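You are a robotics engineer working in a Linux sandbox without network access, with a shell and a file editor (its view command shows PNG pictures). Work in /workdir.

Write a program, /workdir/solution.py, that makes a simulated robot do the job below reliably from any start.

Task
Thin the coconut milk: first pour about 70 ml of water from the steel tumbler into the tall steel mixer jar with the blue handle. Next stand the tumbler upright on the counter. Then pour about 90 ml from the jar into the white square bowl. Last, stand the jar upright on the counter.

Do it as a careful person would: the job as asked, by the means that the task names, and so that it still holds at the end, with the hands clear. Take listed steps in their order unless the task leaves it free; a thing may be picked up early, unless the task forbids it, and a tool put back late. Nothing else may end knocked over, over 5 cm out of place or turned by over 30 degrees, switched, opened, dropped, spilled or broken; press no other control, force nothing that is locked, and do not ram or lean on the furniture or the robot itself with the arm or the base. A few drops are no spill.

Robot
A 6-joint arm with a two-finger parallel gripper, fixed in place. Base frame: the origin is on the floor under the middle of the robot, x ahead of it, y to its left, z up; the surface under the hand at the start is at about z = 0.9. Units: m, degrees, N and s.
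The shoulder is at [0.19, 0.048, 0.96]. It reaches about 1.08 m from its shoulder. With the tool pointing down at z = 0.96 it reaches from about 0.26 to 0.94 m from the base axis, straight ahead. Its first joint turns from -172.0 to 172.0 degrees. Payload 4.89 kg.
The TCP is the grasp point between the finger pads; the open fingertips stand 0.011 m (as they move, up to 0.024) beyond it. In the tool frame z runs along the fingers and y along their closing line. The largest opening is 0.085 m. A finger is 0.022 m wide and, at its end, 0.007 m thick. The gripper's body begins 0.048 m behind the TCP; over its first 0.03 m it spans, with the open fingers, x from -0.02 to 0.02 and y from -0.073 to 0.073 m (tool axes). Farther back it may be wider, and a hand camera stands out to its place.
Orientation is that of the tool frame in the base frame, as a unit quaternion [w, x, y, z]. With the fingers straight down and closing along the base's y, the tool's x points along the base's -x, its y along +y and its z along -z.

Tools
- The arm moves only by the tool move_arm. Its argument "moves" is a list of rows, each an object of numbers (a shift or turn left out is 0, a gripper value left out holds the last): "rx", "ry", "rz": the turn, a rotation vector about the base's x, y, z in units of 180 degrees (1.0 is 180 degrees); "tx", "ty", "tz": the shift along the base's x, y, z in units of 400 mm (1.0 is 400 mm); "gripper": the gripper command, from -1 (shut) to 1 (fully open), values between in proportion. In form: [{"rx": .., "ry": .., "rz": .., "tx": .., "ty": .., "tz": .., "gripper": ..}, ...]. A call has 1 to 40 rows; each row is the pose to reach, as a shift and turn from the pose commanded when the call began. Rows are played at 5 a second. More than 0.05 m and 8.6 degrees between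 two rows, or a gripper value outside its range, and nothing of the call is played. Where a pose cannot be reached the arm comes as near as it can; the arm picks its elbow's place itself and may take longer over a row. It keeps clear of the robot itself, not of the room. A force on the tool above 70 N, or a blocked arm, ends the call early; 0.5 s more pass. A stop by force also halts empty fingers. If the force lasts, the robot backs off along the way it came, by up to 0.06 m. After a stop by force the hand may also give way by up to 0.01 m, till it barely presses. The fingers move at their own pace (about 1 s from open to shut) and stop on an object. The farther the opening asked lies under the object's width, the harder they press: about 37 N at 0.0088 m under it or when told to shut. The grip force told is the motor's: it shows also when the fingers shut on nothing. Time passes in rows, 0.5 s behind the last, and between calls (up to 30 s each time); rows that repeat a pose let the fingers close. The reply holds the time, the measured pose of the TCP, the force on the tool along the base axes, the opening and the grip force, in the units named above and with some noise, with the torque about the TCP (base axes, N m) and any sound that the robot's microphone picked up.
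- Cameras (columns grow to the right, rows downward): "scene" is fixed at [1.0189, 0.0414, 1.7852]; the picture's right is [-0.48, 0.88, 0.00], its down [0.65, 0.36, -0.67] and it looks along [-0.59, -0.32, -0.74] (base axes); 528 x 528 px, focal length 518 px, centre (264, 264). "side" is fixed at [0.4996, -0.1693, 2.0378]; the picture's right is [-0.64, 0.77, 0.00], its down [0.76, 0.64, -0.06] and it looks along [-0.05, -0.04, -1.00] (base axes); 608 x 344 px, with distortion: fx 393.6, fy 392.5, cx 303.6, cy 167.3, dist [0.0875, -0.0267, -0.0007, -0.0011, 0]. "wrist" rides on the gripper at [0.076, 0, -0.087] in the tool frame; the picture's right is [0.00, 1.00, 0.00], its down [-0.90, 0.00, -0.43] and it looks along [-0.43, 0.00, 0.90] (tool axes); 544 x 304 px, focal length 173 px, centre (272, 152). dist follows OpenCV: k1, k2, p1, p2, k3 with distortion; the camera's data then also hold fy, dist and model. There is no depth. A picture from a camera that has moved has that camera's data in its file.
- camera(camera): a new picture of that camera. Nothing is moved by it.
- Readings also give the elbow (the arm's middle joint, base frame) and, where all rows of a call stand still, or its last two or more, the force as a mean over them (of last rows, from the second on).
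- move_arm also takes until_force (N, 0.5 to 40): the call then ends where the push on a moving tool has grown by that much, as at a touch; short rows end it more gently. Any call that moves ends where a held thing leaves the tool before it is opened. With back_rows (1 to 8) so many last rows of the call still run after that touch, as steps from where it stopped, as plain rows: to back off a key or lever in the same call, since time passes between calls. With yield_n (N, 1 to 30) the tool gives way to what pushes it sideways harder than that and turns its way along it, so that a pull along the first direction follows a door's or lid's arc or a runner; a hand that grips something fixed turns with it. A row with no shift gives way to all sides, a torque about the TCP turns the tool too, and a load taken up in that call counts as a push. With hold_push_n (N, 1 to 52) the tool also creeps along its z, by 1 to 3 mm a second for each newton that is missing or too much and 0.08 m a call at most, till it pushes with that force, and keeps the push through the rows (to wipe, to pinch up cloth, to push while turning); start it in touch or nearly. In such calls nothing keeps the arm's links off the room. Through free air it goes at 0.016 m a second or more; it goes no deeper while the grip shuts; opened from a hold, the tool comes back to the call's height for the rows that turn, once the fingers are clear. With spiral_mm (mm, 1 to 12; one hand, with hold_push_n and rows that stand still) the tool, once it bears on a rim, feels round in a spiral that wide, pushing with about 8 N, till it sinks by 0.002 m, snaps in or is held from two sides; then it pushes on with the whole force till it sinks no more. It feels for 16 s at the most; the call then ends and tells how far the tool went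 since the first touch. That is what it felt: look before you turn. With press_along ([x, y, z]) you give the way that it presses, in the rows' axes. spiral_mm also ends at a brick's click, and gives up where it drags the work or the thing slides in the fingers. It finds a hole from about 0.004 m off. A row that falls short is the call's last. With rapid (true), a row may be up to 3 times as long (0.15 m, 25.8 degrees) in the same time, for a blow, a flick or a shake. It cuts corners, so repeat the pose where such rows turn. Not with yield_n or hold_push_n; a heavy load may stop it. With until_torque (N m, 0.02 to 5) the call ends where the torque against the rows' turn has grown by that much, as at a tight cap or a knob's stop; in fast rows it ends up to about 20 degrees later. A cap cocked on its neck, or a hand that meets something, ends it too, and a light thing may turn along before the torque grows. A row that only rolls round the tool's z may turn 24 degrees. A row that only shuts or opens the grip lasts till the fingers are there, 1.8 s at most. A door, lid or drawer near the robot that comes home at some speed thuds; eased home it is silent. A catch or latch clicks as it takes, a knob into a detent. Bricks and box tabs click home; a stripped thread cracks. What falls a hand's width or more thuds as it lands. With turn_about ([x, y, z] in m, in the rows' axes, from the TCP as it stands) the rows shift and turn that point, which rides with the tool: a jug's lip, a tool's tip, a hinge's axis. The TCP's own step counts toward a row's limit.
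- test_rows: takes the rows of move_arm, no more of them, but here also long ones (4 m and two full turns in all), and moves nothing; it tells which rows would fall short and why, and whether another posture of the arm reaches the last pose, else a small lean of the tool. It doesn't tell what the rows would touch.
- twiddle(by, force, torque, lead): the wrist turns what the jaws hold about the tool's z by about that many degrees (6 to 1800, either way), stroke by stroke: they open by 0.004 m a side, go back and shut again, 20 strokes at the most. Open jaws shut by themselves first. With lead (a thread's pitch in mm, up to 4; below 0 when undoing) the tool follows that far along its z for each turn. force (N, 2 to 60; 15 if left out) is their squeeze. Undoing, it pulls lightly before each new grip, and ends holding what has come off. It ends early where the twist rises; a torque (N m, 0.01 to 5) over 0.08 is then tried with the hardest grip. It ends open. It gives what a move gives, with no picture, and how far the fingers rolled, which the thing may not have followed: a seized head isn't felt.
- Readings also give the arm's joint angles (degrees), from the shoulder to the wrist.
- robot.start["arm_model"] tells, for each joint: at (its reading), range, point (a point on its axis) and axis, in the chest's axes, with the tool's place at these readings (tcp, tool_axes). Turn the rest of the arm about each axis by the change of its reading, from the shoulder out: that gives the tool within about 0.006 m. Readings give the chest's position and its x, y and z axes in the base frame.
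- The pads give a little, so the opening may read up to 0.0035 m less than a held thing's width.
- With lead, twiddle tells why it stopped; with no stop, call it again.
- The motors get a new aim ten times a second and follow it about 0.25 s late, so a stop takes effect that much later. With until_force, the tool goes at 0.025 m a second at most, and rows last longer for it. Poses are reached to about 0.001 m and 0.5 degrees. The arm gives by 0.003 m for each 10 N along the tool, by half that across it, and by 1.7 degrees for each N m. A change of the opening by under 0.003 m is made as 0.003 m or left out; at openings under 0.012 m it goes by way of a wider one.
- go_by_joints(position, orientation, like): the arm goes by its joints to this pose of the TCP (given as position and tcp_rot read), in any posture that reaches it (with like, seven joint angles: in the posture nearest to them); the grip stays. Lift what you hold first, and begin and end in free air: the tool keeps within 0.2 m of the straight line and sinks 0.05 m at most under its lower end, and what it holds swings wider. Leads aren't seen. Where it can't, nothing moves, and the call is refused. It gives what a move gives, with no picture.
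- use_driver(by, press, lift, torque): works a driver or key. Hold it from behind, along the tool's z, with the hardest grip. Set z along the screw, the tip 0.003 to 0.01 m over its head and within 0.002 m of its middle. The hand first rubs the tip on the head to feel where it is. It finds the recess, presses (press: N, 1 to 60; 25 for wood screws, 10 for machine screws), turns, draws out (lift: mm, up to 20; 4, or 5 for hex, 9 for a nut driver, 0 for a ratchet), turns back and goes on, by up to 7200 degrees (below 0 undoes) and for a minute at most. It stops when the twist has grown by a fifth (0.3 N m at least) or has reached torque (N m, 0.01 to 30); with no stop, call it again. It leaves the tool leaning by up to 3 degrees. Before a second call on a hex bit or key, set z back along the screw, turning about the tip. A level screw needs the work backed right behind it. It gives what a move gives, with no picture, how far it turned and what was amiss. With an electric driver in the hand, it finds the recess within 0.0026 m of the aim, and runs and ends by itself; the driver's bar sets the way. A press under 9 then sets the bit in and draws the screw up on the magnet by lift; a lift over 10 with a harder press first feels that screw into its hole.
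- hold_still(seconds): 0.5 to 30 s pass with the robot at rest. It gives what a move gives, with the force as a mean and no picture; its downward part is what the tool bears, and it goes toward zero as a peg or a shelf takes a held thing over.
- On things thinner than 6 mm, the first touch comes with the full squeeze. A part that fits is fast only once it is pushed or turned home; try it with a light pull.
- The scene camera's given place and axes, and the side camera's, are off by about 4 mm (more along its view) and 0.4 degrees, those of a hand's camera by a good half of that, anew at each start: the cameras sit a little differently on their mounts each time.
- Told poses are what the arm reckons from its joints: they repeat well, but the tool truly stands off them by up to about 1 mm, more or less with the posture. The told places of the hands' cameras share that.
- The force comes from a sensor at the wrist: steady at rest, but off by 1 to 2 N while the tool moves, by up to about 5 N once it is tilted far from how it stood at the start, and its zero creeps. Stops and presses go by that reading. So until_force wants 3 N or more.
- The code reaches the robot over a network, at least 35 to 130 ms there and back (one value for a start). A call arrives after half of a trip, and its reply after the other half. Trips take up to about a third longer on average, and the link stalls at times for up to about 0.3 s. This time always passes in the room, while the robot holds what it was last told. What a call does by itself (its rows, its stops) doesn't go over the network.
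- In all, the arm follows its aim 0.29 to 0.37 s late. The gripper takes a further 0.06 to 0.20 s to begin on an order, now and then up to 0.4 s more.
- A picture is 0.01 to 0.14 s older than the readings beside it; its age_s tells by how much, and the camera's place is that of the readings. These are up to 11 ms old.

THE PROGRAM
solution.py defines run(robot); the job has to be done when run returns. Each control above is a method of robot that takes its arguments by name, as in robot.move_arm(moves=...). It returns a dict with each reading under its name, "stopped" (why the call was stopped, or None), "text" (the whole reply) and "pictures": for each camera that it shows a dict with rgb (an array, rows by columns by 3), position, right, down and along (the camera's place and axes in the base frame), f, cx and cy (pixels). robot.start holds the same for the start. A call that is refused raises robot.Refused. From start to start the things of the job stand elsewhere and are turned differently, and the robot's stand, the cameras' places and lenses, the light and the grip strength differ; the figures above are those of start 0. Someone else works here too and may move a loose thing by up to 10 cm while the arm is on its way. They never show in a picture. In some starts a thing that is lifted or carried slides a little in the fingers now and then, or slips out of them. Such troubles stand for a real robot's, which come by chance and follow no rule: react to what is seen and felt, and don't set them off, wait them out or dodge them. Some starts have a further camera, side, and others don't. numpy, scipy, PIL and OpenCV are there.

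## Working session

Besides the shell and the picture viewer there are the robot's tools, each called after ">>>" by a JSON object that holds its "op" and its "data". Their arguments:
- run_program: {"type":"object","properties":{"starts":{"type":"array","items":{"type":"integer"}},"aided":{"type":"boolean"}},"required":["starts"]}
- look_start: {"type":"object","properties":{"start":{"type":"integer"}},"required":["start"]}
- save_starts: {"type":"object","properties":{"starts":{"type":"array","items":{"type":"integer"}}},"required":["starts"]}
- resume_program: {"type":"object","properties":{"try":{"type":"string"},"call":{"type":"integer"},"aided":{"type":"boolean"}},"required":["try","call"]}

Start 0 reads:
time_s: 0.0
position: [0.2951, -0.2522, 1.3253]
tcp_rot: [-0.001, 0.0, 1.0, 0.001]
contact_force: [0.0, 0.0, 0.0]
moment: [0.0, 0.0, 0.0]
finger_gap: 0.0853
finger_force: 0.1
joint angles: [-69.8, -16.3, 0.0, 75.7, 59.3, 90.0, -69.8]
elbow: [0.025, 0.114, 1.3679]
chest position: [-0.0001, 0.0001, 0.96]
chest axes: [[1.0, -0.0002, 0.0], [0.0002, 1.0, 0.0], [0.0, 0.0, 1.0]]
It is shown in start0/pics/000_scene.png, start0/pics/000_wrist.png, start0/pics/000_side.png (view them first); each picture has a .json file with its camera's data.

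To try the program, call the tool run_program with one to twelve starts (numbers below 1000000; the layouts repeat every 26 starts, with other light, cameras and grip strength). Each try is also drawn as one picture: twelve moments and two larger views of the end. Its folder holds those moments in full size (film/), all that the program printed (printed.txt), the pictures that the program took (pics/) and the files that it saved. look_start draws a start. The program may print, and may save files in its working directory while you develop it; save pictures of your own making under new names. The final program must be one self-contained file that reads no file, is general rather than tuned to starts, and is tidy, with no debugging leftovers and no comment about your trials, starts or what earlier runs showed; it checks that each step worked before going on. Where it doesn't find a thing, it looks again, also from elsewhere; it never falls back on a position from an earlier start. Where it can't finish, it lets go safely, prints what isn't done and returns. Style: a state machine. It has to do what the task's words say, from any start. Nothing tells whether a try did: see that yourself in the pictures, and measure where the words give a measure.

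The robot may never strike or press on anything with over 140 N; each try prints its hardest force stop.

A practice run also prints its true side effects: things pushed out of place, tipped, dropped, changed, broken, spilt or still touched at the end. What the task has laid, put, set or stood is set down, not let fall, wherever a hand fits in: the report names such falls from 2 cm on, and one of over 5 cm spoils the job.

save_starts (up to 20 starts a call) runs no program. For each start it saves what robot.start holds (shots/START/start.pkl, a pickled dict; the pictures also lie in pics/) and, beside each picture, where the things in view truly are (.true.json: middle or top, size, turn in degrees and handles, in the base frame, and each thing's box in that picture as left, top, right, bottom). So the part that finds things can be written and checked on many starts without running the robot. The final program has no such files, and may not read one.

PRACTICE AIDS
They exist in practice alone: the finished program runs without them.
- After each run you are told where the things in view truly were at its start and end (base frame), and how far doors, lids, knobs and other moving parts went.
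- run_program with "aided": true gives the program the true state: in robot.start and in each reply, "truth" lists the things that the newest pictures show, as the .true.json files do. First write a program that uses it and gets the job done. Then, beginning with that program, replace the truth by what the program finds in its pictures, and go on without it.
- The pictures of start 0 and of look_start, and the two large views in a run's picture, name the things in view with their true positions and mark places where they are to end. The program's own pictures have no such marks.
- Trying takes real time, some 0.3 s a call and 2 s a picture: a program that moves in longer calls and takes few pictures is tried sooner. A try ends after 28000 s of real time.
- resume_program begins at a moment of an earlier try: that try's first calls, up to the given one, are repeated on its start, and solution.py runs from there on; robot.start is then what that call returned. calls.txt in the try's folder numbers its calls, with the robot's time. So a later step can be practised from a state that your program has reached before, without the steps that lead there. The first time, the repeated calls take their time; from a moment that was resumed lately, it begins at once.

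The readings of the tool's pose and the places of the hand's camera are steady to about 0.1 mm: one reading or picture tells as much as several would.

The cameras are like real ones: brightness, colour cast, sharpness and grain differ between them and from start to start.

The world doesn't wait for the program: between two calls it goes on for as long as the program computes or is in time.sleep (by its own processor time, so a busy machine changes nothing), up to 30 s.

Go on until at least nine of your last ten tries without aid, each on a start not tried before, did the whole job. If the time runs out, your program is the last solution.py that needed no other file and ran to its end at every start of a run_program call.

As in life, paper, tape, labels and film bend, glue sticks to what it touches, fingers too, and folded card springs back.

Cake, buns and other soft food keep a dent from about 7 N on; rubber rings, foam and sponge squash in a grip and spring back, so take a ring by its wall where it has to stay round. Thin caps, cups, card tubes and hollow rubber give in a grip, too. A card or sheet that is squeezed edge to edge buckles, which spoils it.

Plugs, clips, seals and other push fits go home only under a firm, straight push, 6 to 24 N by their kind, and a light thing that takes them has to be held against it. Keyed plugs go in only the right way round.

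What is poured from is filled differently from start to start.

```bash
cd /workdir; ls -laR . | head -50; for f in start0/pics/*.json; do echo $f; cat $f; echo; done; nproc; free -g; python3 -c "import sys, numpy, scipy, cv2, PIL; print(sys.version, numpy.__version__, scipy.__version__, cv2.__version__)"
```

```text
.:
total 16
drwxr-xr-x  4 agent agent 4096 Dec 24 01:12 .
drwxr-xr-x 22 root  root  4096 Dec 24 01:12 ..
drwxr-xr-x  2 agent agent 4096 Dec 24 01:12 pics
drwxr-xr-x  3 agent agent 4096 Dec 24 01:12 start0

./pics:
total 8
drwxr-xr-x 2 agent agent 4096 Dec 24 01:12 .
drwxr-xr-x 4 agent agent 4096 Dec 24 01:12 ..

./start0:
total 12
drwxr-xr-x 3 agent agent 4096 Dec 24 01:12 .
drwxr-xr-x 4 agent agent 4096 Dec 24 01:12 ..
drwxr-xr-x 2 agent agent 4096 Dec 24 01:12 pics

./start0/pics:
total 1032
drwxr-xr-x 2 agent agent   4096 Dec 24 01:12 .
drwxr-xr-x 3 agent agent   4096 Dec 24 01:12 ..
-rw-r--r-- 1 agent agent    198 Jan  1  1970 000_scene.json
-rw-r--r-- 1 agent agent 434997 Jan  1  1970 000_scene.png
-rw-r--r-- 1 agent agent    279 Jan  1  1970 000_side.json
-rw-r--r-- 1 agent agent 344468 Jan  1  1970 000_side.png
-rw-r--r-- 1 agent agent    194 Jan  1  1970 000_wrist.json
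-rw-r--r-- 1 agent agent 246202 Jan  1  1970 000_wrist.png
start0/pics/000_scene.json
{"position": [1.0189, 0.0414, 1.7852], "right": [-0.4821, 0.8761, 0.0], "down": [0.6491, 0.3572, -0.6716], "along": [-0.5884, -0.3238, -0.7409], "f": 518.5, "cx": 264.0, "cy": 264.0, "age_s": 0.079}
start0/pics/000_side.json
{"position": [0.4996, -0.1693, 2.0378], "right": [-0.6435, 0.7654, 0.0], "down": [0.7638, 0.6422, -0.0643], "along": [-0.0492, -0.0414, -0.9979], "f": 393.6, "cx": 303.6, "cy": 167.3, "fy": 392.5, "dist": [0.0875, -0.0267, -0.0007, -0.0011, 0], "model": "radial", "age_s": 0.113}
start0/pics/000_wrist.json
{"position": [0.2189, -0.2523, 1.4115], "right": [0.0005, 1.0, 0.0036], "down": [0.9035, -0.002, 0.4284], "along": [0.4284, 0.003, -0.9035], "f": 173.3, "cx": 272.0, "cy": 152.0, "age_s": 0.038}
2
               total        used        free      shared  buff/cache   available
Mem:               3           0           3           0           0           3
Swap:              0           0           0
3.13.15 (main, Aug  5 2026, 12:25:43) [GCC 15.3.0] 2.3.5 1.16.1 4.12.0
```

View /workdir/start0/pics/000_scene.png

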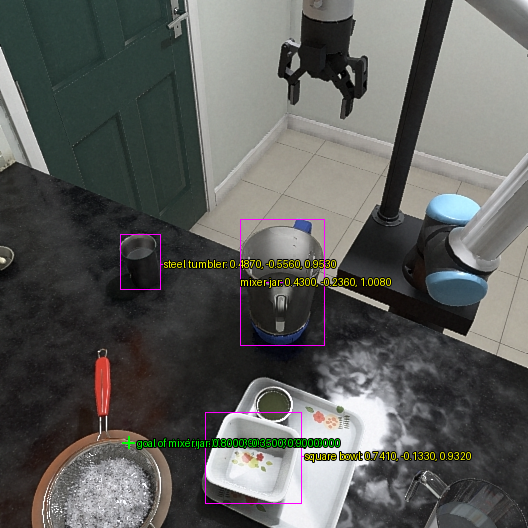

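View /workdir/start0/pics/000_wrist.png

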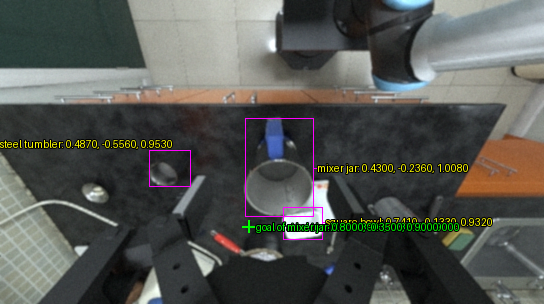

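View /workdir/start0/pics/000_side.png

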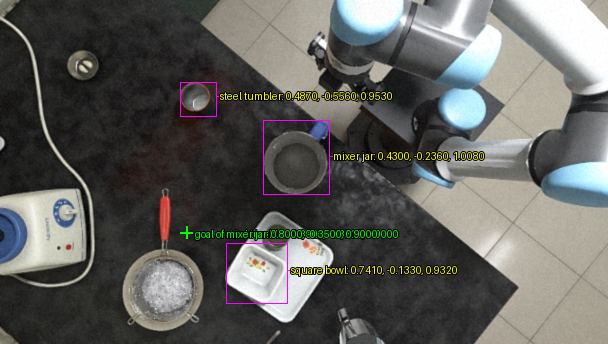

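>>> {"op": "save_starts", "data": {"starts": [0,1,2,3,4,5,6,7,8,9,10,11,12,13,14,15]}}

```text
shots/0: start.pkl, pics/000_scene.true.json, pics/000_wrist.true.json, pics/000_side.true.json
shots/1: start.pkl, pics/000_scene.true.json, pics/000_wrist.true.json, pics/000_side.true.json
shots/2: start.pkl, pics/000_scene.true.json, pics/000_wrist.true.json, pics/000_side.true.json
shots/3: start.pkl, pics/000_scene.true.json, pics/000_wrist.true.json, pics/000_side.true.json
shots/4: start.pkl, pics/000_scene.true.json, pics/000_wrist.true.json, pics/000_side.true.json
shots/5: start.pkl, pics/000_scene.true.json, pics/000_wrist.true.json, pics/000_side.true.json
shots/6: start.pkl, pics/000_scene.true.json, pics/000_wrist.true.json, pics/000_side.true.json
shots/7: start.pkl, pics/000_scene.true.json, pics/000_wrist.true.json, pics/000_side.true.json
shots/8: start.pkl, pics/000_scene.true.json, pics/000_wrist.true.json, pics/000_side.true.json
shots/9: start.pkl, pics/000_scene.true.json, pics/000_wrist.true.json, pics/000_side.true.json
shots/10: start.pkl, pics/000_scene.true.json, pics/000_wrist.true.json, pics/000_side.true.json
shots/11: start.pkl, pics/000_scene.true.json, pics/000_wrist.true.json, pics/000_side.true.json
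shots/12: start.pkl, pics/000_scene.true.json, pics/000_wrist.true.json, pics/000_side.true.json
shots/13: start.pkl, pics/000_scene.true.json, pics/000_wrist.true.json, pics/000_side.true.json
shots/14: start.pkl, pics/000_scene.true.json, pics/000_wrist.true.json
shots/15: start.pkl, pics/000_scene.true.json, pics/000_wrist.true.json, pics/000_side.true.json
```

```bash
cd /workdir; ls -R shots/0; cat shots/0/pics/*.true.json; python3 -c "
import pickle, numpy as np
d=pickle.load(open('shots/0/start.pkl','rb'))
for k,v in d.items():
    if k=='pictures':
        for c,p in v.items(): print(c,{a:(b if a!='rgb' else b.shape) for a,b in p.items()})
    else: print(k,':',v)
"; pip list 2>/dev/null
```

```text
shots/0:
pics
start.pkl

shots/0/pics:
000_scene.json
000_scene.png
000_scene.true.json
000_side.json
000_side.png
000_side.true.json
000_wrist.json
000_wrist.png
000_wrist.true.json
{"time_s": 0.0, "things": [{"name": "steel tumbler", "centre": [0.487, -0.556, 0.953], "size": [0.074, 0.074, 0.105], "yaw": -9.0, "tilt": 0, "foot_top_z": [0.9, 1.005], "box": [120, 234, 160, 289]}, {"name": "mixer jar", "centre": [0.43, -0.236, 1.008], "size": [0.194, 0.14, 0.215], "yaw": -175.0, "tilt": 0, "foot_top_z": [0.9, 1.115], "handles": [[0.343, -0.244, 1.039]], "box": [240, 219, 324, 345]}, {"name": "black granite counter", "top": [0.8, -0.35, 0.9], "size": [1.52, 0.9], "yaw": -90.0}, {"name": "square bowl", "centre": [0.741, -0.133, 0.932], "size": [0.135, 0.124, 0.057], "yaw": -79.0, "tilt": 0, "foot_top_z": [0.903, 0.96], "box": [205, 412, 301, 503]}]}{"time_s": 0.0, "things": [{"name": "steel tumbler", "centre": [0.487, -0.556, 0.953], "size": [0.074, 0.074, 0.105], "yaw": -9.0, "tilt": 0, "foot_top_z": [0.9, 1.005], "box": [180, 82, 216, 116]}, {"name": "mixer jar", "centre":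 [0.43, -0.236, 1.008], "size": [0.194, 0.14, 0.215], "yaw": -175.0, "tilt": 0, "foot_top_z": [0.9, 1.115], "handles": [[0.343, -0.244, 1.039]], "box": [263, 120, 329, 194]}, {"name": "black granite counter", "top": [0.8, -0.35, 0.9], "size": [1.52, 0.9], "yaw": -90.0}, {"name": "square bowl", "centre": [0.741, -0.133, 0.932], "size": [0.135, 0.124, 0.057], "yaw": -79.0, "tilt": 0, "foot_top_z": [0.903, 0.96], "box": [226, 243, 287, 303]}]}{"time_s": 0.0, "things": [{"name": "steel tumbler", "centre": [0.487, -0.556, 0.953], "size": [0.074, 0.074, 0.105], "yaw": -9.0, "tilt": 0, "foot_top_z": [0.9, 1.005], "box": [149, 150, 190, 186]}, {"name": "mixer jar", "centre": [0.43, -0.236, 1.008], "size": [0.194, 0.14, 0.215], "yaw": -175.0, "tilt": 0, "foot_top_z": [0.9, 1.115], "handles": [[0.343, -0.244, 1.039]], "box": [245, 118, 313, 216]}, {"name": "black granite counter", "top": [0.8, -0.35, 0.9], "size": [1.52, 0.9], "yaw": -90.0}, {"name": "square bowl", "centre": [0.741, -0.133, 0.932], "size": [0.135, 0.124, 0.057], "yaw": -79.0, "tilt": 0, "foot_top_z": [0.903, 0.96], "box": [283, 207, 322, 239]}]}stopped : None
text : time_s: 0.0
position: [0.2951, -0.2522, 1.3253]
tcp_rot: [-0.001, 0.0, 1.0, 0.001]
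contact_force: [0.0, 0.0, 0.0]
moment: [0.0, 0.0, 0.0]
finger_gap: 0.0853
finger_force: 0.1
joint angles: [-69.8, -16.3, 0.0, 75.7, 59.3, 90.0, -69.8]
elbow: [0.025, 0.114, 1.3679]
chest position: [-0.0001, 0.0001, 0.96]
chest axes: [[1.0, -0.0002, 0.0], [0.0002, 1.0, 0.0], [0.0, 0.0, 1.0]]
time_s : 0.0
position : [0.2951, -0.2522, 1.3253]
tcp_rot : [-0.001, 0.0, 1.0, 0.001]
contact_force : [0.0, 0.0, 0.0]
moment : [0.0, 0.0, 0.0]
finger_gap : 0.0853
finger_force : 0.1
joint angles : [-69.8, -16.3, 0.0, 75.7, 59.3, 90.0, -69.8]
elbow : [0.025, 0.114, 1.3679]
chest position : [-0.0001, 0.0001, 0.96]
chest axes : [[1.0, -0.0002, 0.0], [0.0002, 1.0, 0.0], [0.0, 0.0, 1.0]]
scene {'position': array([1.0189, 0.0414, 1.7852]), 'right': array([-0.4821,  0.8761,  0.    ]), 'down': array([ 0.6491,  0.3572, -0.6716]), 'along': array([-0.5884, -0.3238, -0.7409]), 'f': 518.5, 'cx': 264.0, 'cy': 264.0, 'age_s': 0.079, 'rgb': (528, 528, 3)}
wrist {'position': array([ 0.2189, -0.2523,  1.4115]), 'right': array([5.0e-04, 1.0e+00, 3.6e-03]), 'down': array([ 0.9035, -0.002 ,  0.4284]), 'along': array([ 0.4284,  0.003 , -0.9035]), 'f': 173.3, 'cx': 272.0, 'cy': 152.0, 'age_s': 0.038, 'rgb': (304, 544, 3)}
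side {'position': array([ 0.4996, -0.1693,  2.0378]), 'right': array([-0.6435,  0.7654,  0.    ]), 'down': array([ 0.7638,  0.6422, -0.0643]), 'along': array([-0.0492, -0.0414, -0.9979]), 'f': 393.6, 'cx': 303.6, 'cy': 167.3, 'fy': 392.5, 'dist': array([ 0.0875, -0.0267, -0.0007, -0.0011,  0.    ]), 'model': 'radial', 'age_s': 0.113, 'rgb': (344, 608, 3)}
arm_model : {'at': [-69.83, -16.32, 0.0, 75.72, 59.29, 90.04, -69.79], 'range': [[-170.0, 170.0], [-95.0, 112.0], [0.0, 0.0], [2.0, 164.0], [-66.0, 273.0], [-170.0, 170.0], [-175.0, 175.0]], 'point': [[0.06, 0.0, 0.0], [0.1895, 0.0476, 0.0], [0.1895, 0.0476, 0.0], [0.0254, 0.1145, 0.4079], [0.1418, -0.2022, 0.6074], [0.261, -0.1584, 0.6074], [0.2953, -0.2521, 0.5072]], 'axis': [[0.0, 0.0, 1.0], [0.9387, 0.3449, 0.0], [0.0, 0.0, 0.0], [0.9387, 0.3449, 0.0], [-0.9387, -0.3449, 0.0], [-0.3449, 0.9387, 0.002], [-0.0013, 0.0017, -1.0]], 'slides': [False, False, False, False, False, False, False], 'tcp': [0.2951, -0.2519, 0.3651], 'tool_axes': [[-1.0, 0.0007, 0.0013], [0.0007, 1.0, 0.0017], [-0.0013, 0.0017, -1.0]]}
```

```bash
cd /workdir; cat > summ.py <<'E'
import pickle, json, glob, sys, numpy as np
np.set_printoptions(precision=3, suppress=True, linewidth=200)
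for s in sorted(int(p.split('/')[-1]) for p in glob.glob('shots/*')):
    d=pickle.load(open(f'shots/{s}/start.pkl','rb'))
    th={}
    for f in glob.glob(f'shots/{s}/pics/*.true.json'):
        for t in json.load(open(f))['things']: th[t['name']]=t
    print(s,'tcp',d['position'],d['tcp_rot'],'q',d['joint angles'],'chest',d['chest position'])
    for n,t in th.items(): print('    ',n,{k:v for k,v in t.items() if k not in('name','box')})
    for c,p in d['pictures'].items(): print('      cam',c,p['position'],p['along'],p['f'],p['rgb'].shape,p.get('dist'),p.get('model'))
E
python3 summ.py; python3 -c "import torch" ; python3 -c "import sklearn"; python3 -c "import matplotlib"; python3 -c "import numba"; which gcc g++ cc
```

```text
0 tcp [0.2951, -0.2522, 1.3253] [-0.001, 0.0, 1.0, 0.001] q [-69.8, -16.3, 0.0, 75.7, 59.3, 90.0, -69.8] chest [-0.0001, 0.0001, 0.96]
     steel tumbler {'centre': [0.487, -0.556, 0.953], 'size': [0.074, 0.074, 0.105], 'yaw': -9.0, 'tilt': 0, 'foot_top_z': [0.9, 1.005]}
     mixer jar {'centre': [0.43, -0.236, 1.008], 'size': [0.194, 0.14, 0.215], 'yaw': -175.0, 'tilt': 0, 'foot_top_z': [0.9, 1.115], 'handles': [[0.343, -0.244, 1.039]]}
     black granite counter {'top': [0.8, -0.35, 0.9], 'size': [1.52, 0.9], 'yaw': -90.0}
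     square bowl {'centre': [0.741, -0.133, 0.932], 'size': [0.135, 0.124, 0.057], 'yaw': -79.0, 'tilt': 0, 'foot_top_z': [0.903, 0.96]}
      cam scene [1.019 0.041 1.785] [-0.588 -0.324 -0.741] 518.5 (528, 528, 3) None None
      cam wrist [ 0.219 -0.252  1.411] [ 0.428  0.003 -0.903] 173.3 (304, 544, 3) None None
      cam side [ 0.5   -0.169  2.038] [-0.049 -0.041 -0.998] 393.6 (344, 608, 3) [ 0.087 -0.027 -0.001 -0.001  0.   ] radial
1 tcp [0.3736, -0.1059, 1.3265] [0.002, 0.002, 1.0, 0.0] q [-42.6, -18.2, 0.0, 76.7, 58.7, 89.9, -42.4] chest [-0.0001, 0.0001, 0.9599]
     steel tumbler {'centre': [0.57, -0.71, 0.953], 'size': [0.074, 0.074, 0.105], 'yaw': 50.0, 'tilt': 0, 'foot_top_z': [0.9, 1.005]}
     mixer jar {'centre': [0.52, -0.414, 1.008], 'size': [0.194, 0.14, 0.215], 'yaw': -107.0, 'tilt': 0, 'foot_top_z': [0.9, 1.115], 'handles': [[0.495, -0.497, 1.039]]}
     black granite counter {'top': [0.85, -0.35, 0.9], 'size': [1.52, 0.9], 'yaw': -90.0}
     square bowl {'centre': [0.791, -0.133, 0.932], 'size': [0.135, 0.124, 0.057], 'yaw': -79.0, 'tilt': 0, 'foot_top_z': [0.903, 0.96]}
      cam scene [0.868 0.187 1.802] [-0.393 -0.524 -0.755] 516.1 (528, 528, 3) None None
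      cam wrist [ 0.297 -0.106  1.413] [ 0.435 -0.001 -0.9  ] 173.3 (304, 544, 3) None None
      cam side [ 0.908 -0.455  2.011] [-0.424  0.101 -0.9  ] 359.9 (344, 608, 3) [ 0.087 -0.027 -0.001 -0.001  0.   ] radial
2 tcp [0.3832, -0.0585, 1.374] [-0.001, 0.0, 1.0, 0.0] q [-34.3, -14.5, 0.0, 65.8, 51.3, 90.0, -34.3] chest [0.0, -0.0002, 0.96]
     steel tumbler {'centre': [0.559, -0.683, 0.953], 'size': [0.074, 0.074, 0.105], 'yaw': -61.0, 'tilt': 0, 'foot_top_z': [0.9, 1.005]}
     mixer jar {'centre': [0.421, -0.187, 1.008], 'size': [0.194, 0.14, 0.215], 'yaw': 173.0, 'tilt': 0, 'foot_top_z': [0.9, 1.115], 'handles': [[0.335, -0.177, 1.039]]}
     black granite counter {'top': [0.8, -0.35, 0.9], 'size': [1.52, 0.9], 'yaw': -90.0}
     square bowl {'centre': [0.741, -0.133, 0.932], 'size': [0.135, 0.124, 0.057], 'yaw': -79.0, 'tilt': 0, 'foot_top_z': [0.903, 0.96]}
      cam scene [ 0.825 -0.38   2.058] [-0.382  0.023 -0.924] 537.1 (528, 528, 3) None None
      cam wrist [ 0.308 -0.058  1.46 ] [ 0.428 -0.001 -0.904] 173.3 (304, 544, 3) None None
      cam side [ 0.192 -0.376  2.058] [ 0.315  0.018 -0.949] 453.9 (344, 608, 3) [ 0.087 -0.027 -0.001 -0.001  0.   ] radial
3 tcp [0.3712, 0.1122, 1.3258] [0.0, 0.0, 1.0, 0.0] q [-4.1, -18.1, 0.0, 76.8, 58.7, 90.0, -4.0] chest [-0.0, -0.0, 0.9599]
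     steel tumbler {'centre': [0.56, -0.69, 0.953], 'size': [0.074, 0.074, 0.105], 'yaw': 32.0, 'tilt': 0, 'foot_top_z': [0.9, 1.005]}
     mixer jar {'centre': [0.533, -0.35, 1.008], 'size': [0.194, 0.14, 0.215], 'yaw': 105.0, 'tilt': 0, 'foot_top_z': [0.9, 1.115], 'handles': [[0.511, -0.266, 1.039]]}
     black granite counter {'top': [0.85, -0.35, 0.9], 'size': [1.52, 0.9], 'yaw': -90.0}
     square bowl {'centre': [0.791, -0.133, 0.932], 'size': [0.135, 0.124, 0.057], 'yaw': -79.0, 'tilt': 0, 'foot_top_z': [0.903, 0.96]}
      cam scene [ 0.946 -0.407  2.07 ] [-0.419  0.091 -0.903] 527.0 (528, 528, 3) None None
      cam wrist [0.296 0.112 1.412] [ 0.431  0.    -0.902] 173.3 (304, 544, 3) None None
      cam side [0.405 0.002 2.07 ] [ 0.179 -0.339 -0.924] 454.3 (344, 608, 3) [ 0.087 -0.027 -0.001 -0.001  0.   ] radial
4 tcp [0.2737, -0.3873, 1.3483] [0.001, 0.0, 1.0, 0.0] q [-78.8, -1.7, 0.0, 60.1, 58.4, 89.9, -78.8] chest [-0.0, -0.0001, 0.96]
     steel tumbler {'centre': [0.547, -0.622, 0.953], 'size': [0.074, 0.074, 0.105], 'yaw': -70.0, 'tilt': 0, 'foot_top_z': [0.9, 1.005]}
     mixer jar {'centre': [0.46, -0.113, 1.008], 'size': [0.194, 0.14, 0.215], 'yaw': -142.0, 'tilt': 0, 'foot_top_z': [0.9, 1.115], 'handles': [[0.392, -0.167, 1.039]]}
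     black granite counter {'top': [0.85, -0.3, 0.9], 'size': [1.52, 0.9], 'yaw': -90.0}
     square bowl {'centre': [0.791, -0.083, 0.932], 'size': [0.135, 0.124, 0.057], 'yaw': -79.0, 'tilt': 0, 'foot_top_z': [0.903, 0.96]}
      cam scene [0.691 0.281 1.895] [-0.27  -0.503 -0.821] 549.8 (528, 528, 3) None None
      cam wrist [ 0.198 -0.387  1.435] [ 0.43  -0.001 -0.903] 173.3 (304, 544, 3) None None
      cam side [ 0.627 -0.636  2.085] [-0.11   0.369 -0.923] 304.1 (344, 608, 3) [ 0.087 -0.027 -0.001 -0.001  0.   ] radial
5 tcp [0.365, 0.1322, 1.3262] [0.001, 0.0, 1.0, 0.0] q [-0.3, -17.9, 0.0, 76.6, 58.8, 90.0, -0.4] chest [0.0, 0.0, 0.9599]
     steel tumbler {'centre': [0.423, -0.706, 0.953], 'size': [0.074, 0.074, 0.105], 'yaw': 38.0, 'tilt': 0, 'foot_top_z': [0.9, 1.005]}
     mixer jar {'centre': [0.426, -0.103, 1.008], 'size': [0.194, 0.14, 0.215], 'yaw': -160.0, 'tilt': 0, 'foot_top_z': [0.9, 1.115], 'handles': [[0.344, -0.133, 1.039]]}
     black granite counter {'top': [0.8, -0.3, 0.9], 'size': [1.52, 0.9], 'yaw': -90.0}
     square bowl {'centre': [0.741, -0.083, 0.932], 'size': [0.135, 0.124, 0.057], 'yaw': -79.0, 'tilt': 0, 'foot_top_z': [0.903, 0.96]}
      cam scene [0.443 0.355 1.85 ] [ 0.077 -0.657 -0.75 ] 645.8 (528, 528, 3) None None
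      cam wrist [0.289 0.132 1.412] [ 0.43  -0.001 -0.903] 173.3 (304, 544, 3) None None
      cam side [ 0.683 -0.449  2.106] [-0.32   0.187 -0.929] 358.4 (344, 608, 3) [ 0.087 -0.027 -0.001 -0.001  0.   ] radial
6 tcp [0.3287, -0.2068, 1.326] [0.0, 0.0, 1.0, 0.0] q [-60.8, -17.1, 0.0, 76.1, 59.1, 90.0, -60.8] chest [0.0001, 0.0003, 0.96]
     steel tumbler {'centre': [0.581, -0.625, 0.953], 'size': [0.074, 0.074, 0.105], 'yaw': -23.0, 'tilt': 0, 'foot_top_z': [0.9, 1.005]}
     mixer jar {'centre': [0.627, -0.414, 1.008], 'size': [0.194, 0.14, 0.215], 'yaw': 53.0, 'tilt': 0, 'foot_top_z': [0.9, 1.115], 'handles': [[0.679, -0.345, 1.039]]}
     black granite counter {'top': [0.9, -0.3, 0.9], 'size': [1.52, 0.9], 'yaw': -90.0}
     square bowl {'centre': [0.841, -0.083, 0.932], 'size': [0.135, 0.124, 0.057], 'yaw': -79.0, 'tilt': 0, 'foot_top_z': [0.903, 0.96]}
      cam scene [ 0.702 -0.051  2.023] [-0.152 -0.223 -0.963] 590.7 (528, 528, 3) None None
      cam wrist [ 0.254 -0.207  1.412] [ 0.431 -0.    -0.902] 173.3 (304, 544, 3) None None
      cam side [ 0.358 -0.645  2.345] [ 0.21   0.265 -0.941] 466.4 (344, 608, 3) [ 0.087 -0.027 -0.001 -0.001  0.   ] radial
7 tcp [0.2594, -0.4144, 1.3262] [0.0, -0.002, 1.0, -0.001] q [-81.3, -0.9, 0.0, 63.1, 62.2, 90.0, -81.4] chest [-0.0001, -0.0, 0.9598]
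     steel tumbler {'centre': [0.584, -0.513, 0.953], 'size': [0.074, 0.074, 0.105], 'yaw': -73.0, 'tilt': 0, 'foot_top_z': [0.9, 1.005]}
     mixer jar {'centre': [0.45, -0.342, 1.008], 'size': [0.194, 0.14, 0.215], 'yaw': 0.0, 'tilt': 0, 'foot_top_z': [0.9, 1.115], 'handles': [[0.537, -0.342, 1.039]]}
     black granite counter {'top': [0.8, -0.35, 0.9], 'size': [1.52, 0.9], 'yaw': -90.0}
     square bowl {'centre': [0.741, -0.133, 0.932], 'size': [0.135, 0.124, 0.057], 'yaw': -78.0, 'tilt': 0, 'foot_top_z': [0.903, 0.96]}
      cam scene [ 0.233 -0.716  1.869] [ 0.221  0.525 -0.822] 609.4 (528, 528, 3) None None
      cam wrist [ 0.183 -0.415  1.412] [ 0.429 -0.    -0.903] 173.3 (304, 544, 3) None None
      cam side [ 0.517 -0.215  2.039] [-0.118 -0.034 -0.992] 302.6 (344, 608, 3) [ 0.087 -0.027 -0.001 -0.001  0.   ] radial
8 tcp [0.351, 0.1646, 1.3262] [0.0, 0.0, 1.0, 0.0] q [5.9, -17.7, 0.0, 76.5, 58.8, 90.0, 5.9] chest [-0.0001, 0.0, 0.9602]
     steel tumbler {'centre': [0.539, -0.632, 0.953], 'size': [0.074, 0.074, 0.105], 'yaw': 46.0, 'tilt': 0, 'foot_top_z': [0.9, 1.005]}
     mixer jar {'centre': [0.488, -0.16, 1.008], 'size': [0.194, 0.14, 0.215], 'yaw': 125.0, 'tilt': 0, 'foot_top_z': [0.9, 1.115], 'handles': [[0.437, -0.089, 1.039]]}
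     black granite counter {'top': [0.85, -0.3, 0.9], 'size': [1.52, 0.9], 'yaw': -90.0}
     square bowl {'centre': [0.791, -0.083, 0.932], 'size': [0.135, 0.124, 0.057], 'yaw': -79.0, 'tilt': 0, 'foot_top_z': [0.903, 0.96]}
      cam scene [ 1.137 -0.555  1.88 ] [-0.641  0.276 -0.716] 566.4 (528, 528, 3) None None
      cam wrist [0.275 0.165 1.413] [ 0.431  0.001 -0.902] 173.3 (304, 544, 3) None None
      cam side [ 0.664 -0.282  2.132] [-0.188  0.047 -0.981] 374.3 (344, 608, 3) [ 0.087 -0.027 -0.001 -0.001  0.   ] radial
9 tcp [0.3254, -0.2131, 1.3264] [0.001, 0.0, 1.0, -0.001] q [-62.0, -17.0, 0.0, 76.0, 59.2, 89.9, -62.0] chest [0.0002, -0.0, 0.96]
     steel tumbler {'centre': [0.382, -0.602, 0.953], 'size': [0.074, 0.074, 0.105], 'yaw': 53.0, 'tilt': 0, 'foot_top_z': [0.9, 1.005]}
     mixer jar {'centre': [0.518, -0.331, 1.008], 'size': [0.194, 0.14, 0.215], 'yaw': 94.0, 'tilt': 0, 'foot_top_z': [0.9, 1.115], 'handles': [[0.513, -0.244, 1.039]]}
     black granite counter {'top': [0.8, -0.35, 0.9], 'size': [1.52, 0.9], 'yaw': -90.0}
     square bowl {'centre': [0.741, -0.133, 0.932], 'size': [0.135, 0.124, 0.057], 'yaw': -79.0, 'tilt': 0, 'foot_top_z': [0.903, 0.96]}
      cam scene [ 0.61  -0.027  2.004] [-0.131 -0.305 -0.943] 605.3 (528, 528, 3) None None
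      cam wrist [ 0.249 -0.213  1.413] [ 0.432 -0.001 -0.902] 173.3 (304, 544, 3) None None
      cam side [ 0.265 -0.564  2.004] [ 0.19   0.29  -0.938] 380.1 (344, 608, 3) [ 0.087 -0.027 -0.001 -0.001  0.   ] radial
10 tcp [0.3281, -0.2061, 1.3711] [0.0, 0.001, 1.0, 0.0] q [-60.9, -13.5, 0.0, 65.8, 52.2, 90.0, -60.8] chest [0.0, -0.0001, 0.9599]
     steel tumbler {'centre': [0.556, -0.673, 0.953], 'size': [0.074, 0.074, 0.105], 'yaw': -50.0, 'tilt': 0, 'foot_top_z': [0.9, 1.005]}
     mixer jar {'centre': [0.625, -0.401, 1.008], 'size': [0.194, 0.14, 0.215], 'yaw': -41.0, 'tilt': 0, 'foot_top_z': [0.9, 1.115], 'handles': [[0.691, -0.458, 1.039]]}
     black granite counter {'top': [0.9, -0.4, 0.9], 'size': [1.52, 0.9], 'yaw': -90.0}
     square bowl {'centre': [0.841, -0.183, 0.932], 'size': [0.135, 0.124, 0.057], 'yaw': -79.0, 'tilt': 0, 'foot_top_z': [0.903, 0.96]}
      cam scene [0.616 0.361 2.132] [-0.037 -0.574 -0.818] 725.3 (528, 528, 3) None None
      cam wrist [ 0.253 -0.206  1.457] [ 0.429  0.001 -0.903] 173.3 (304, 544, 3) None None
      cam side [ 0.88  -0.368  2.008] [-0.333  0.002 -0.943] 342.2 (344, 608, 3) [ 0.087 -0.027 -0.001 -0.001  0.   ] radial
11 tcp [0.3609, -0.1412, 1.3258] [0.001, 0.0, 1.0, 0.0] q [-48.9, -17.9, 0.0, 76.7, 58.8, 90.0, -48.8] chest [-0.0001, -0.0001, 0.96]
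     steel tumbler {'centre': [0.577, -0.578, 0.953], 'size': [0.074, 0.074, 0.105], 'yaw': 34.0, 'tilt': 0, 'foot_top_z': [0.9, 1.005]}
     mixer jar {'centre': [0.466, -0.255, 1.008], 'size': [0.194, 0.14, 0.215], 'yaw': -89.0, 'tilt': 0, 'foot_top_z': [0.9, 1.115], 'handles': [[0.468, -0.342, 1.039]]}
     black granite counter {'top': [0.8, -0.3, 0.9], 'size': [1.52, 0.9], 'yaw': -90.0}
     square bowl {'centre': [0.741, -0.083, 0.932], 'size': [0.135, 0.124, 0.057], 'yaw': -79.0, 'tilt': 0, 'foot_top_z': [0.903, 0.96]}
      cam scene [0.749 0.153 1.888] [-0.313 -0.383 -0.869] 579.3 (528, 528, 3) None None
      cam wrist [ 0.285 -0.141  1.412] [ 0.431 -0.001 -0.902] 173.3 (304, 544, 3) None None
      cam side [ 0.434 -0.367  2.049] [ 0.032  0.081 -0.996] 360.4 (344, 608, 3) [ 0.087 -0.027 -0.001 -0.001  0.   ] radial
12 tcp [0.3867, -0.0322, 1.3255] [0.0, 0.0, 1.0, 0.0] q [-29.7, -18.5, 0.0, 77.0, 58.5, 90.0, -29.8] chest [0.0001, -0.0001, 0.96]
     steel tumbler {'centre': [0.348, -0.563, 0.953], 'size': [0.074, 0.074, 0.105], 'yaw': 17.0, 'tilt': 0, 'foot_top_z': [0.9, 1.005]}
     mixer jar {'centre': [0.463, -0.264, 1.008], 'size': [0.194, 0.14, 0.215], 'yaw': 99.0, 'tilt': 0, 'foot_top_z': [0.9, 1.115], 'handles': [[0.449, -0.178, 1.039]]}
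     black granite counter {'top': [0.8, -0.35, 0.9], 'size': [1.52, 0.9], 'yaw': -90.0}
     square bowl {'centre': [0.741, -0.133, 0.932], 'size': [0.135, 0.124, 0.057], 'yaw': -79.0, 'tilt': 0, 'foot_top_z': [0.903, 0.96]}
      cam scene [ 0.991 -0.384  1.904] [-0.562  0.102 -0.821] 503.7 (528, 528, 3) None None
      cam wrist [ 0.312 -0.032  1.412] [ 0.429  0.002 -0.903] 173.3 (304, 544, 3) None None
      cam side [ 0.348 -0.584  2.024] [ 0.083  0.294 -0.952] 407.8 (344, 608, 3) [ 0.087 -0.027 -0.001 -0.001  0.   ] radial
13 tcp [0.3871, 0.0201, 1.3491] [0.0, 0.0, 1.0, 0.0] q [-20.6, -16.8, 0.0, 71.9, 55.2, 90.0, -20.6] chest [0.0001, -0.0, 0.9601]
     steel tumbler {'centre': [0.617, -0.794, 0.953], 'size': [0.074, 0.074, 0.105], 'yaw': -27.0, 'tilt': 0, 'foot_top_z': [0.9, 1.005]}
     mixer jar {'centre': [0.582, -0.471, 1.008], 'size': [0.194, 0.14, 0.215], 'yaw': -1.0, 'tilt': 0, 'foot_top_z': [0.9, 1.115], 'handles': [[0.669, -0.473, 1.039]]}
     black granite counter {'top': [0.85, -0.4, 0.9], 'size': [1.52, 0.9], 'yaw': -90.0}
     square bowl {'centre': [0.791, -0.183, 0.932], 'size': [0.135, 0.124, 0.057], 'yaw': -79.0, 'tilt': 0, 'foot_top_z': [0.903, 0.96]}
      cam scene [ 0.179 -0.794  1.964] [ 0.43   0.358 -0.829] 595.0 (528, 528, 3) None None
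      cam wrist [0.312 0.02  1.435] [ 0.43   0.    -0.903] 173.3 (304, 544, 3) None None
      cam side [ 0.817 -0.41   2.132] [-0.269  0.029 -0.963] 425.3 (344, 608, 3) [ 0.087 -0.027 -0.001 -0.001  0.   ] radial
14 tcp [0.3302, -0.2043, 1.3255] [0.0, 0.0, 1.0, 0.0] q [-60.4, -17.1, 0.0, 76.2, 59.0, 90.0, -60.4] chest [0.0001, -0.0001, 0.96]
     steel tumbler {'centre': [0.4, -0.626, 0.953], 'size': [0.074, 0.074, 0.105], 'yaw': 24.0, 'tilt': 0, 'foot_top_z': [0.9, 1.005]}
     mixer jar {'centre': [0.449, -0.116, 1.008], 'size': [0.194, 0.14, 0.215], 'yaw': 101.0, 'tilt': 0, 'foot_top_z': [0.9, 1.115], 'handles': [[0.432, -0.03, 1.039]]}
     black granite counter {'top': [0.8, -0.3, 0.9], 'size': [1.52, 0.9], 'yaw': -90.0}
     square bowl {'centre': [0.741, -0.083, 0.932], 'size': [0.135, 0.124, 0.057], 'yaw': -79.0, 'tilt': 0, 'foot_top_z': [0.903, 0.96]}
      cam scene [ 0.576 -0.291  2.092] [-0.104 -0.011 -0.995] 591.3 (528, 528, 3) None None
      cam wrist [ 0.255 -0.205  1.412] [ 0.43   0.    -0.903] 173.3 (304, 544, 3) None None
15 tcp [0.3824, 0.0667, 1.386] [0.0, 0.0, 1.0, 0.0] q [-12.4, -13.3, 0.0, 62.8, 49.5, 90.0, -12.4] chest [0.0001, -0.0, 0.9601]
     steel tumbler {'centre': [0.465, -0.65, 0.953], 'size': [0.074, 0.074, 0.105], 'yaw': 37.0, 'tilt': 0, 'foot_top_z': [0.9, 1.005]}
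     mixer jar {'centre': [0.438, -0.412, 1.008], 'size': [0.194, 0.14, 0.215], 'yaw': 114.0, 'tilt': 0, 'foot_top_z': [0.9, 1.115], 'handles': [[0.402, -0.333, 1.039]]}
     black granite counter {'top': [0.85, -0.3, 0.9], 'size': [1.52, 0.9], 'yaw': -90.0}
     square bowl {'centre': [0.791, -0.083, 0.932], 'size': [0.135, 0.124, 0.057], 'yaw': -79.0, 'tilt': 0, 'foot_top_z': [0.903, 0.96]}
      cam scene [ 0.063 -0.654  1.888] [ 0.436  0.398 -0.807] 552.8 (528, 528, 3) None None
      cam wrist [0.307 0.066 1.472] [ 0.43   0.    -0.903] 173.3 (304, 544, 3) None None
      cam side [ 0.66  -0.159  2.084] [-0.198 -0.052 -0.979] 335.0 (344, 608, 3) [ 0.087 -0.027 -0.001 -0.001  0.   ] radialTraceback (most recent call last):
  File "<string>", line 1, in <module>
    import torch
ModuleNotFoundError: No module named 'torch'
Traceback (most recent call last):
  File "<string>", line 1, in <module>
    import sklearn
ModuleNotFoundError: No module named 'sklearn'
Traceback (most recent call last):
  File "<string>", line 1, in <module>
    import matplotlib
ModuleNotFoundError: No module named 'matplotlib'
Traceback (most recent call last):
  File "<string>", line 1, in <module>
    import numba
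ModuleNotFoundError: No module named 'numba'
which: no gcc in (/usr/local/sbin:/usr/local/bin:/usr/sbin:/usr/bin:/sbin:/bin)
which: no g++ in (/usr/local/sbin:/usr/local/bin:/usr/sbin:/usr/bin:/sbin:/bin)
which: no cc in (/usr/local/sbin:/usr/local/bin:/usr/sbin:/usr/bin:/sbin:/bin)
```

```bash
cd /workdir; mkdir -p view; cat > mont.py <<'E'
import cv2, numpy as np, sys
def mont(ims, cols, w, h, labels=None):
    rows=(len(ims)+cols-1)//cols
    out=np.zeros((rows*h,cols*w,3),np.uint8)
    for i,im in enumerate(ims):
        if im is None: continue
        s=min(w/im.shape[1],h/im.shape[0])
        r=cv2.resize(im,(int(im.shape[1]*s),int(im.shape[0]*s)),interpolation=cv2.INTER_AREA if s<1 else cv2.INTER_CUBIC)
        if labels: cv2.putText(r,str(labels[i]),(5,20),cv2.FONT_HERSHEY_SIMPLEX,0.6,(0,255,255),2)
        out[(i//cols)*h:(i//cols)*h+r.shape[0],(i%cols)*w:(i%cols)*w+r.shape[1]]=r
    return out
if __name__=='__main__':
    for cam,w,h in(('scene',480,440),('wrist',480,300),('side',480,330)):
        ss=range(16)
        cv2.imwrite(f'view/m_{cam}.png',mont([cv2.imread(f'shots/{s}/pics/000_{cam}.png') for s in ss],4,w,h,list(ss)))
E
python3 mont.py
```

```text
[ WARN:0@0.561] global loadsave.cpp:275 findDecoder imread_('shots/14/pics/000_side.png'): can't open/read file: check file path/integrity
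```

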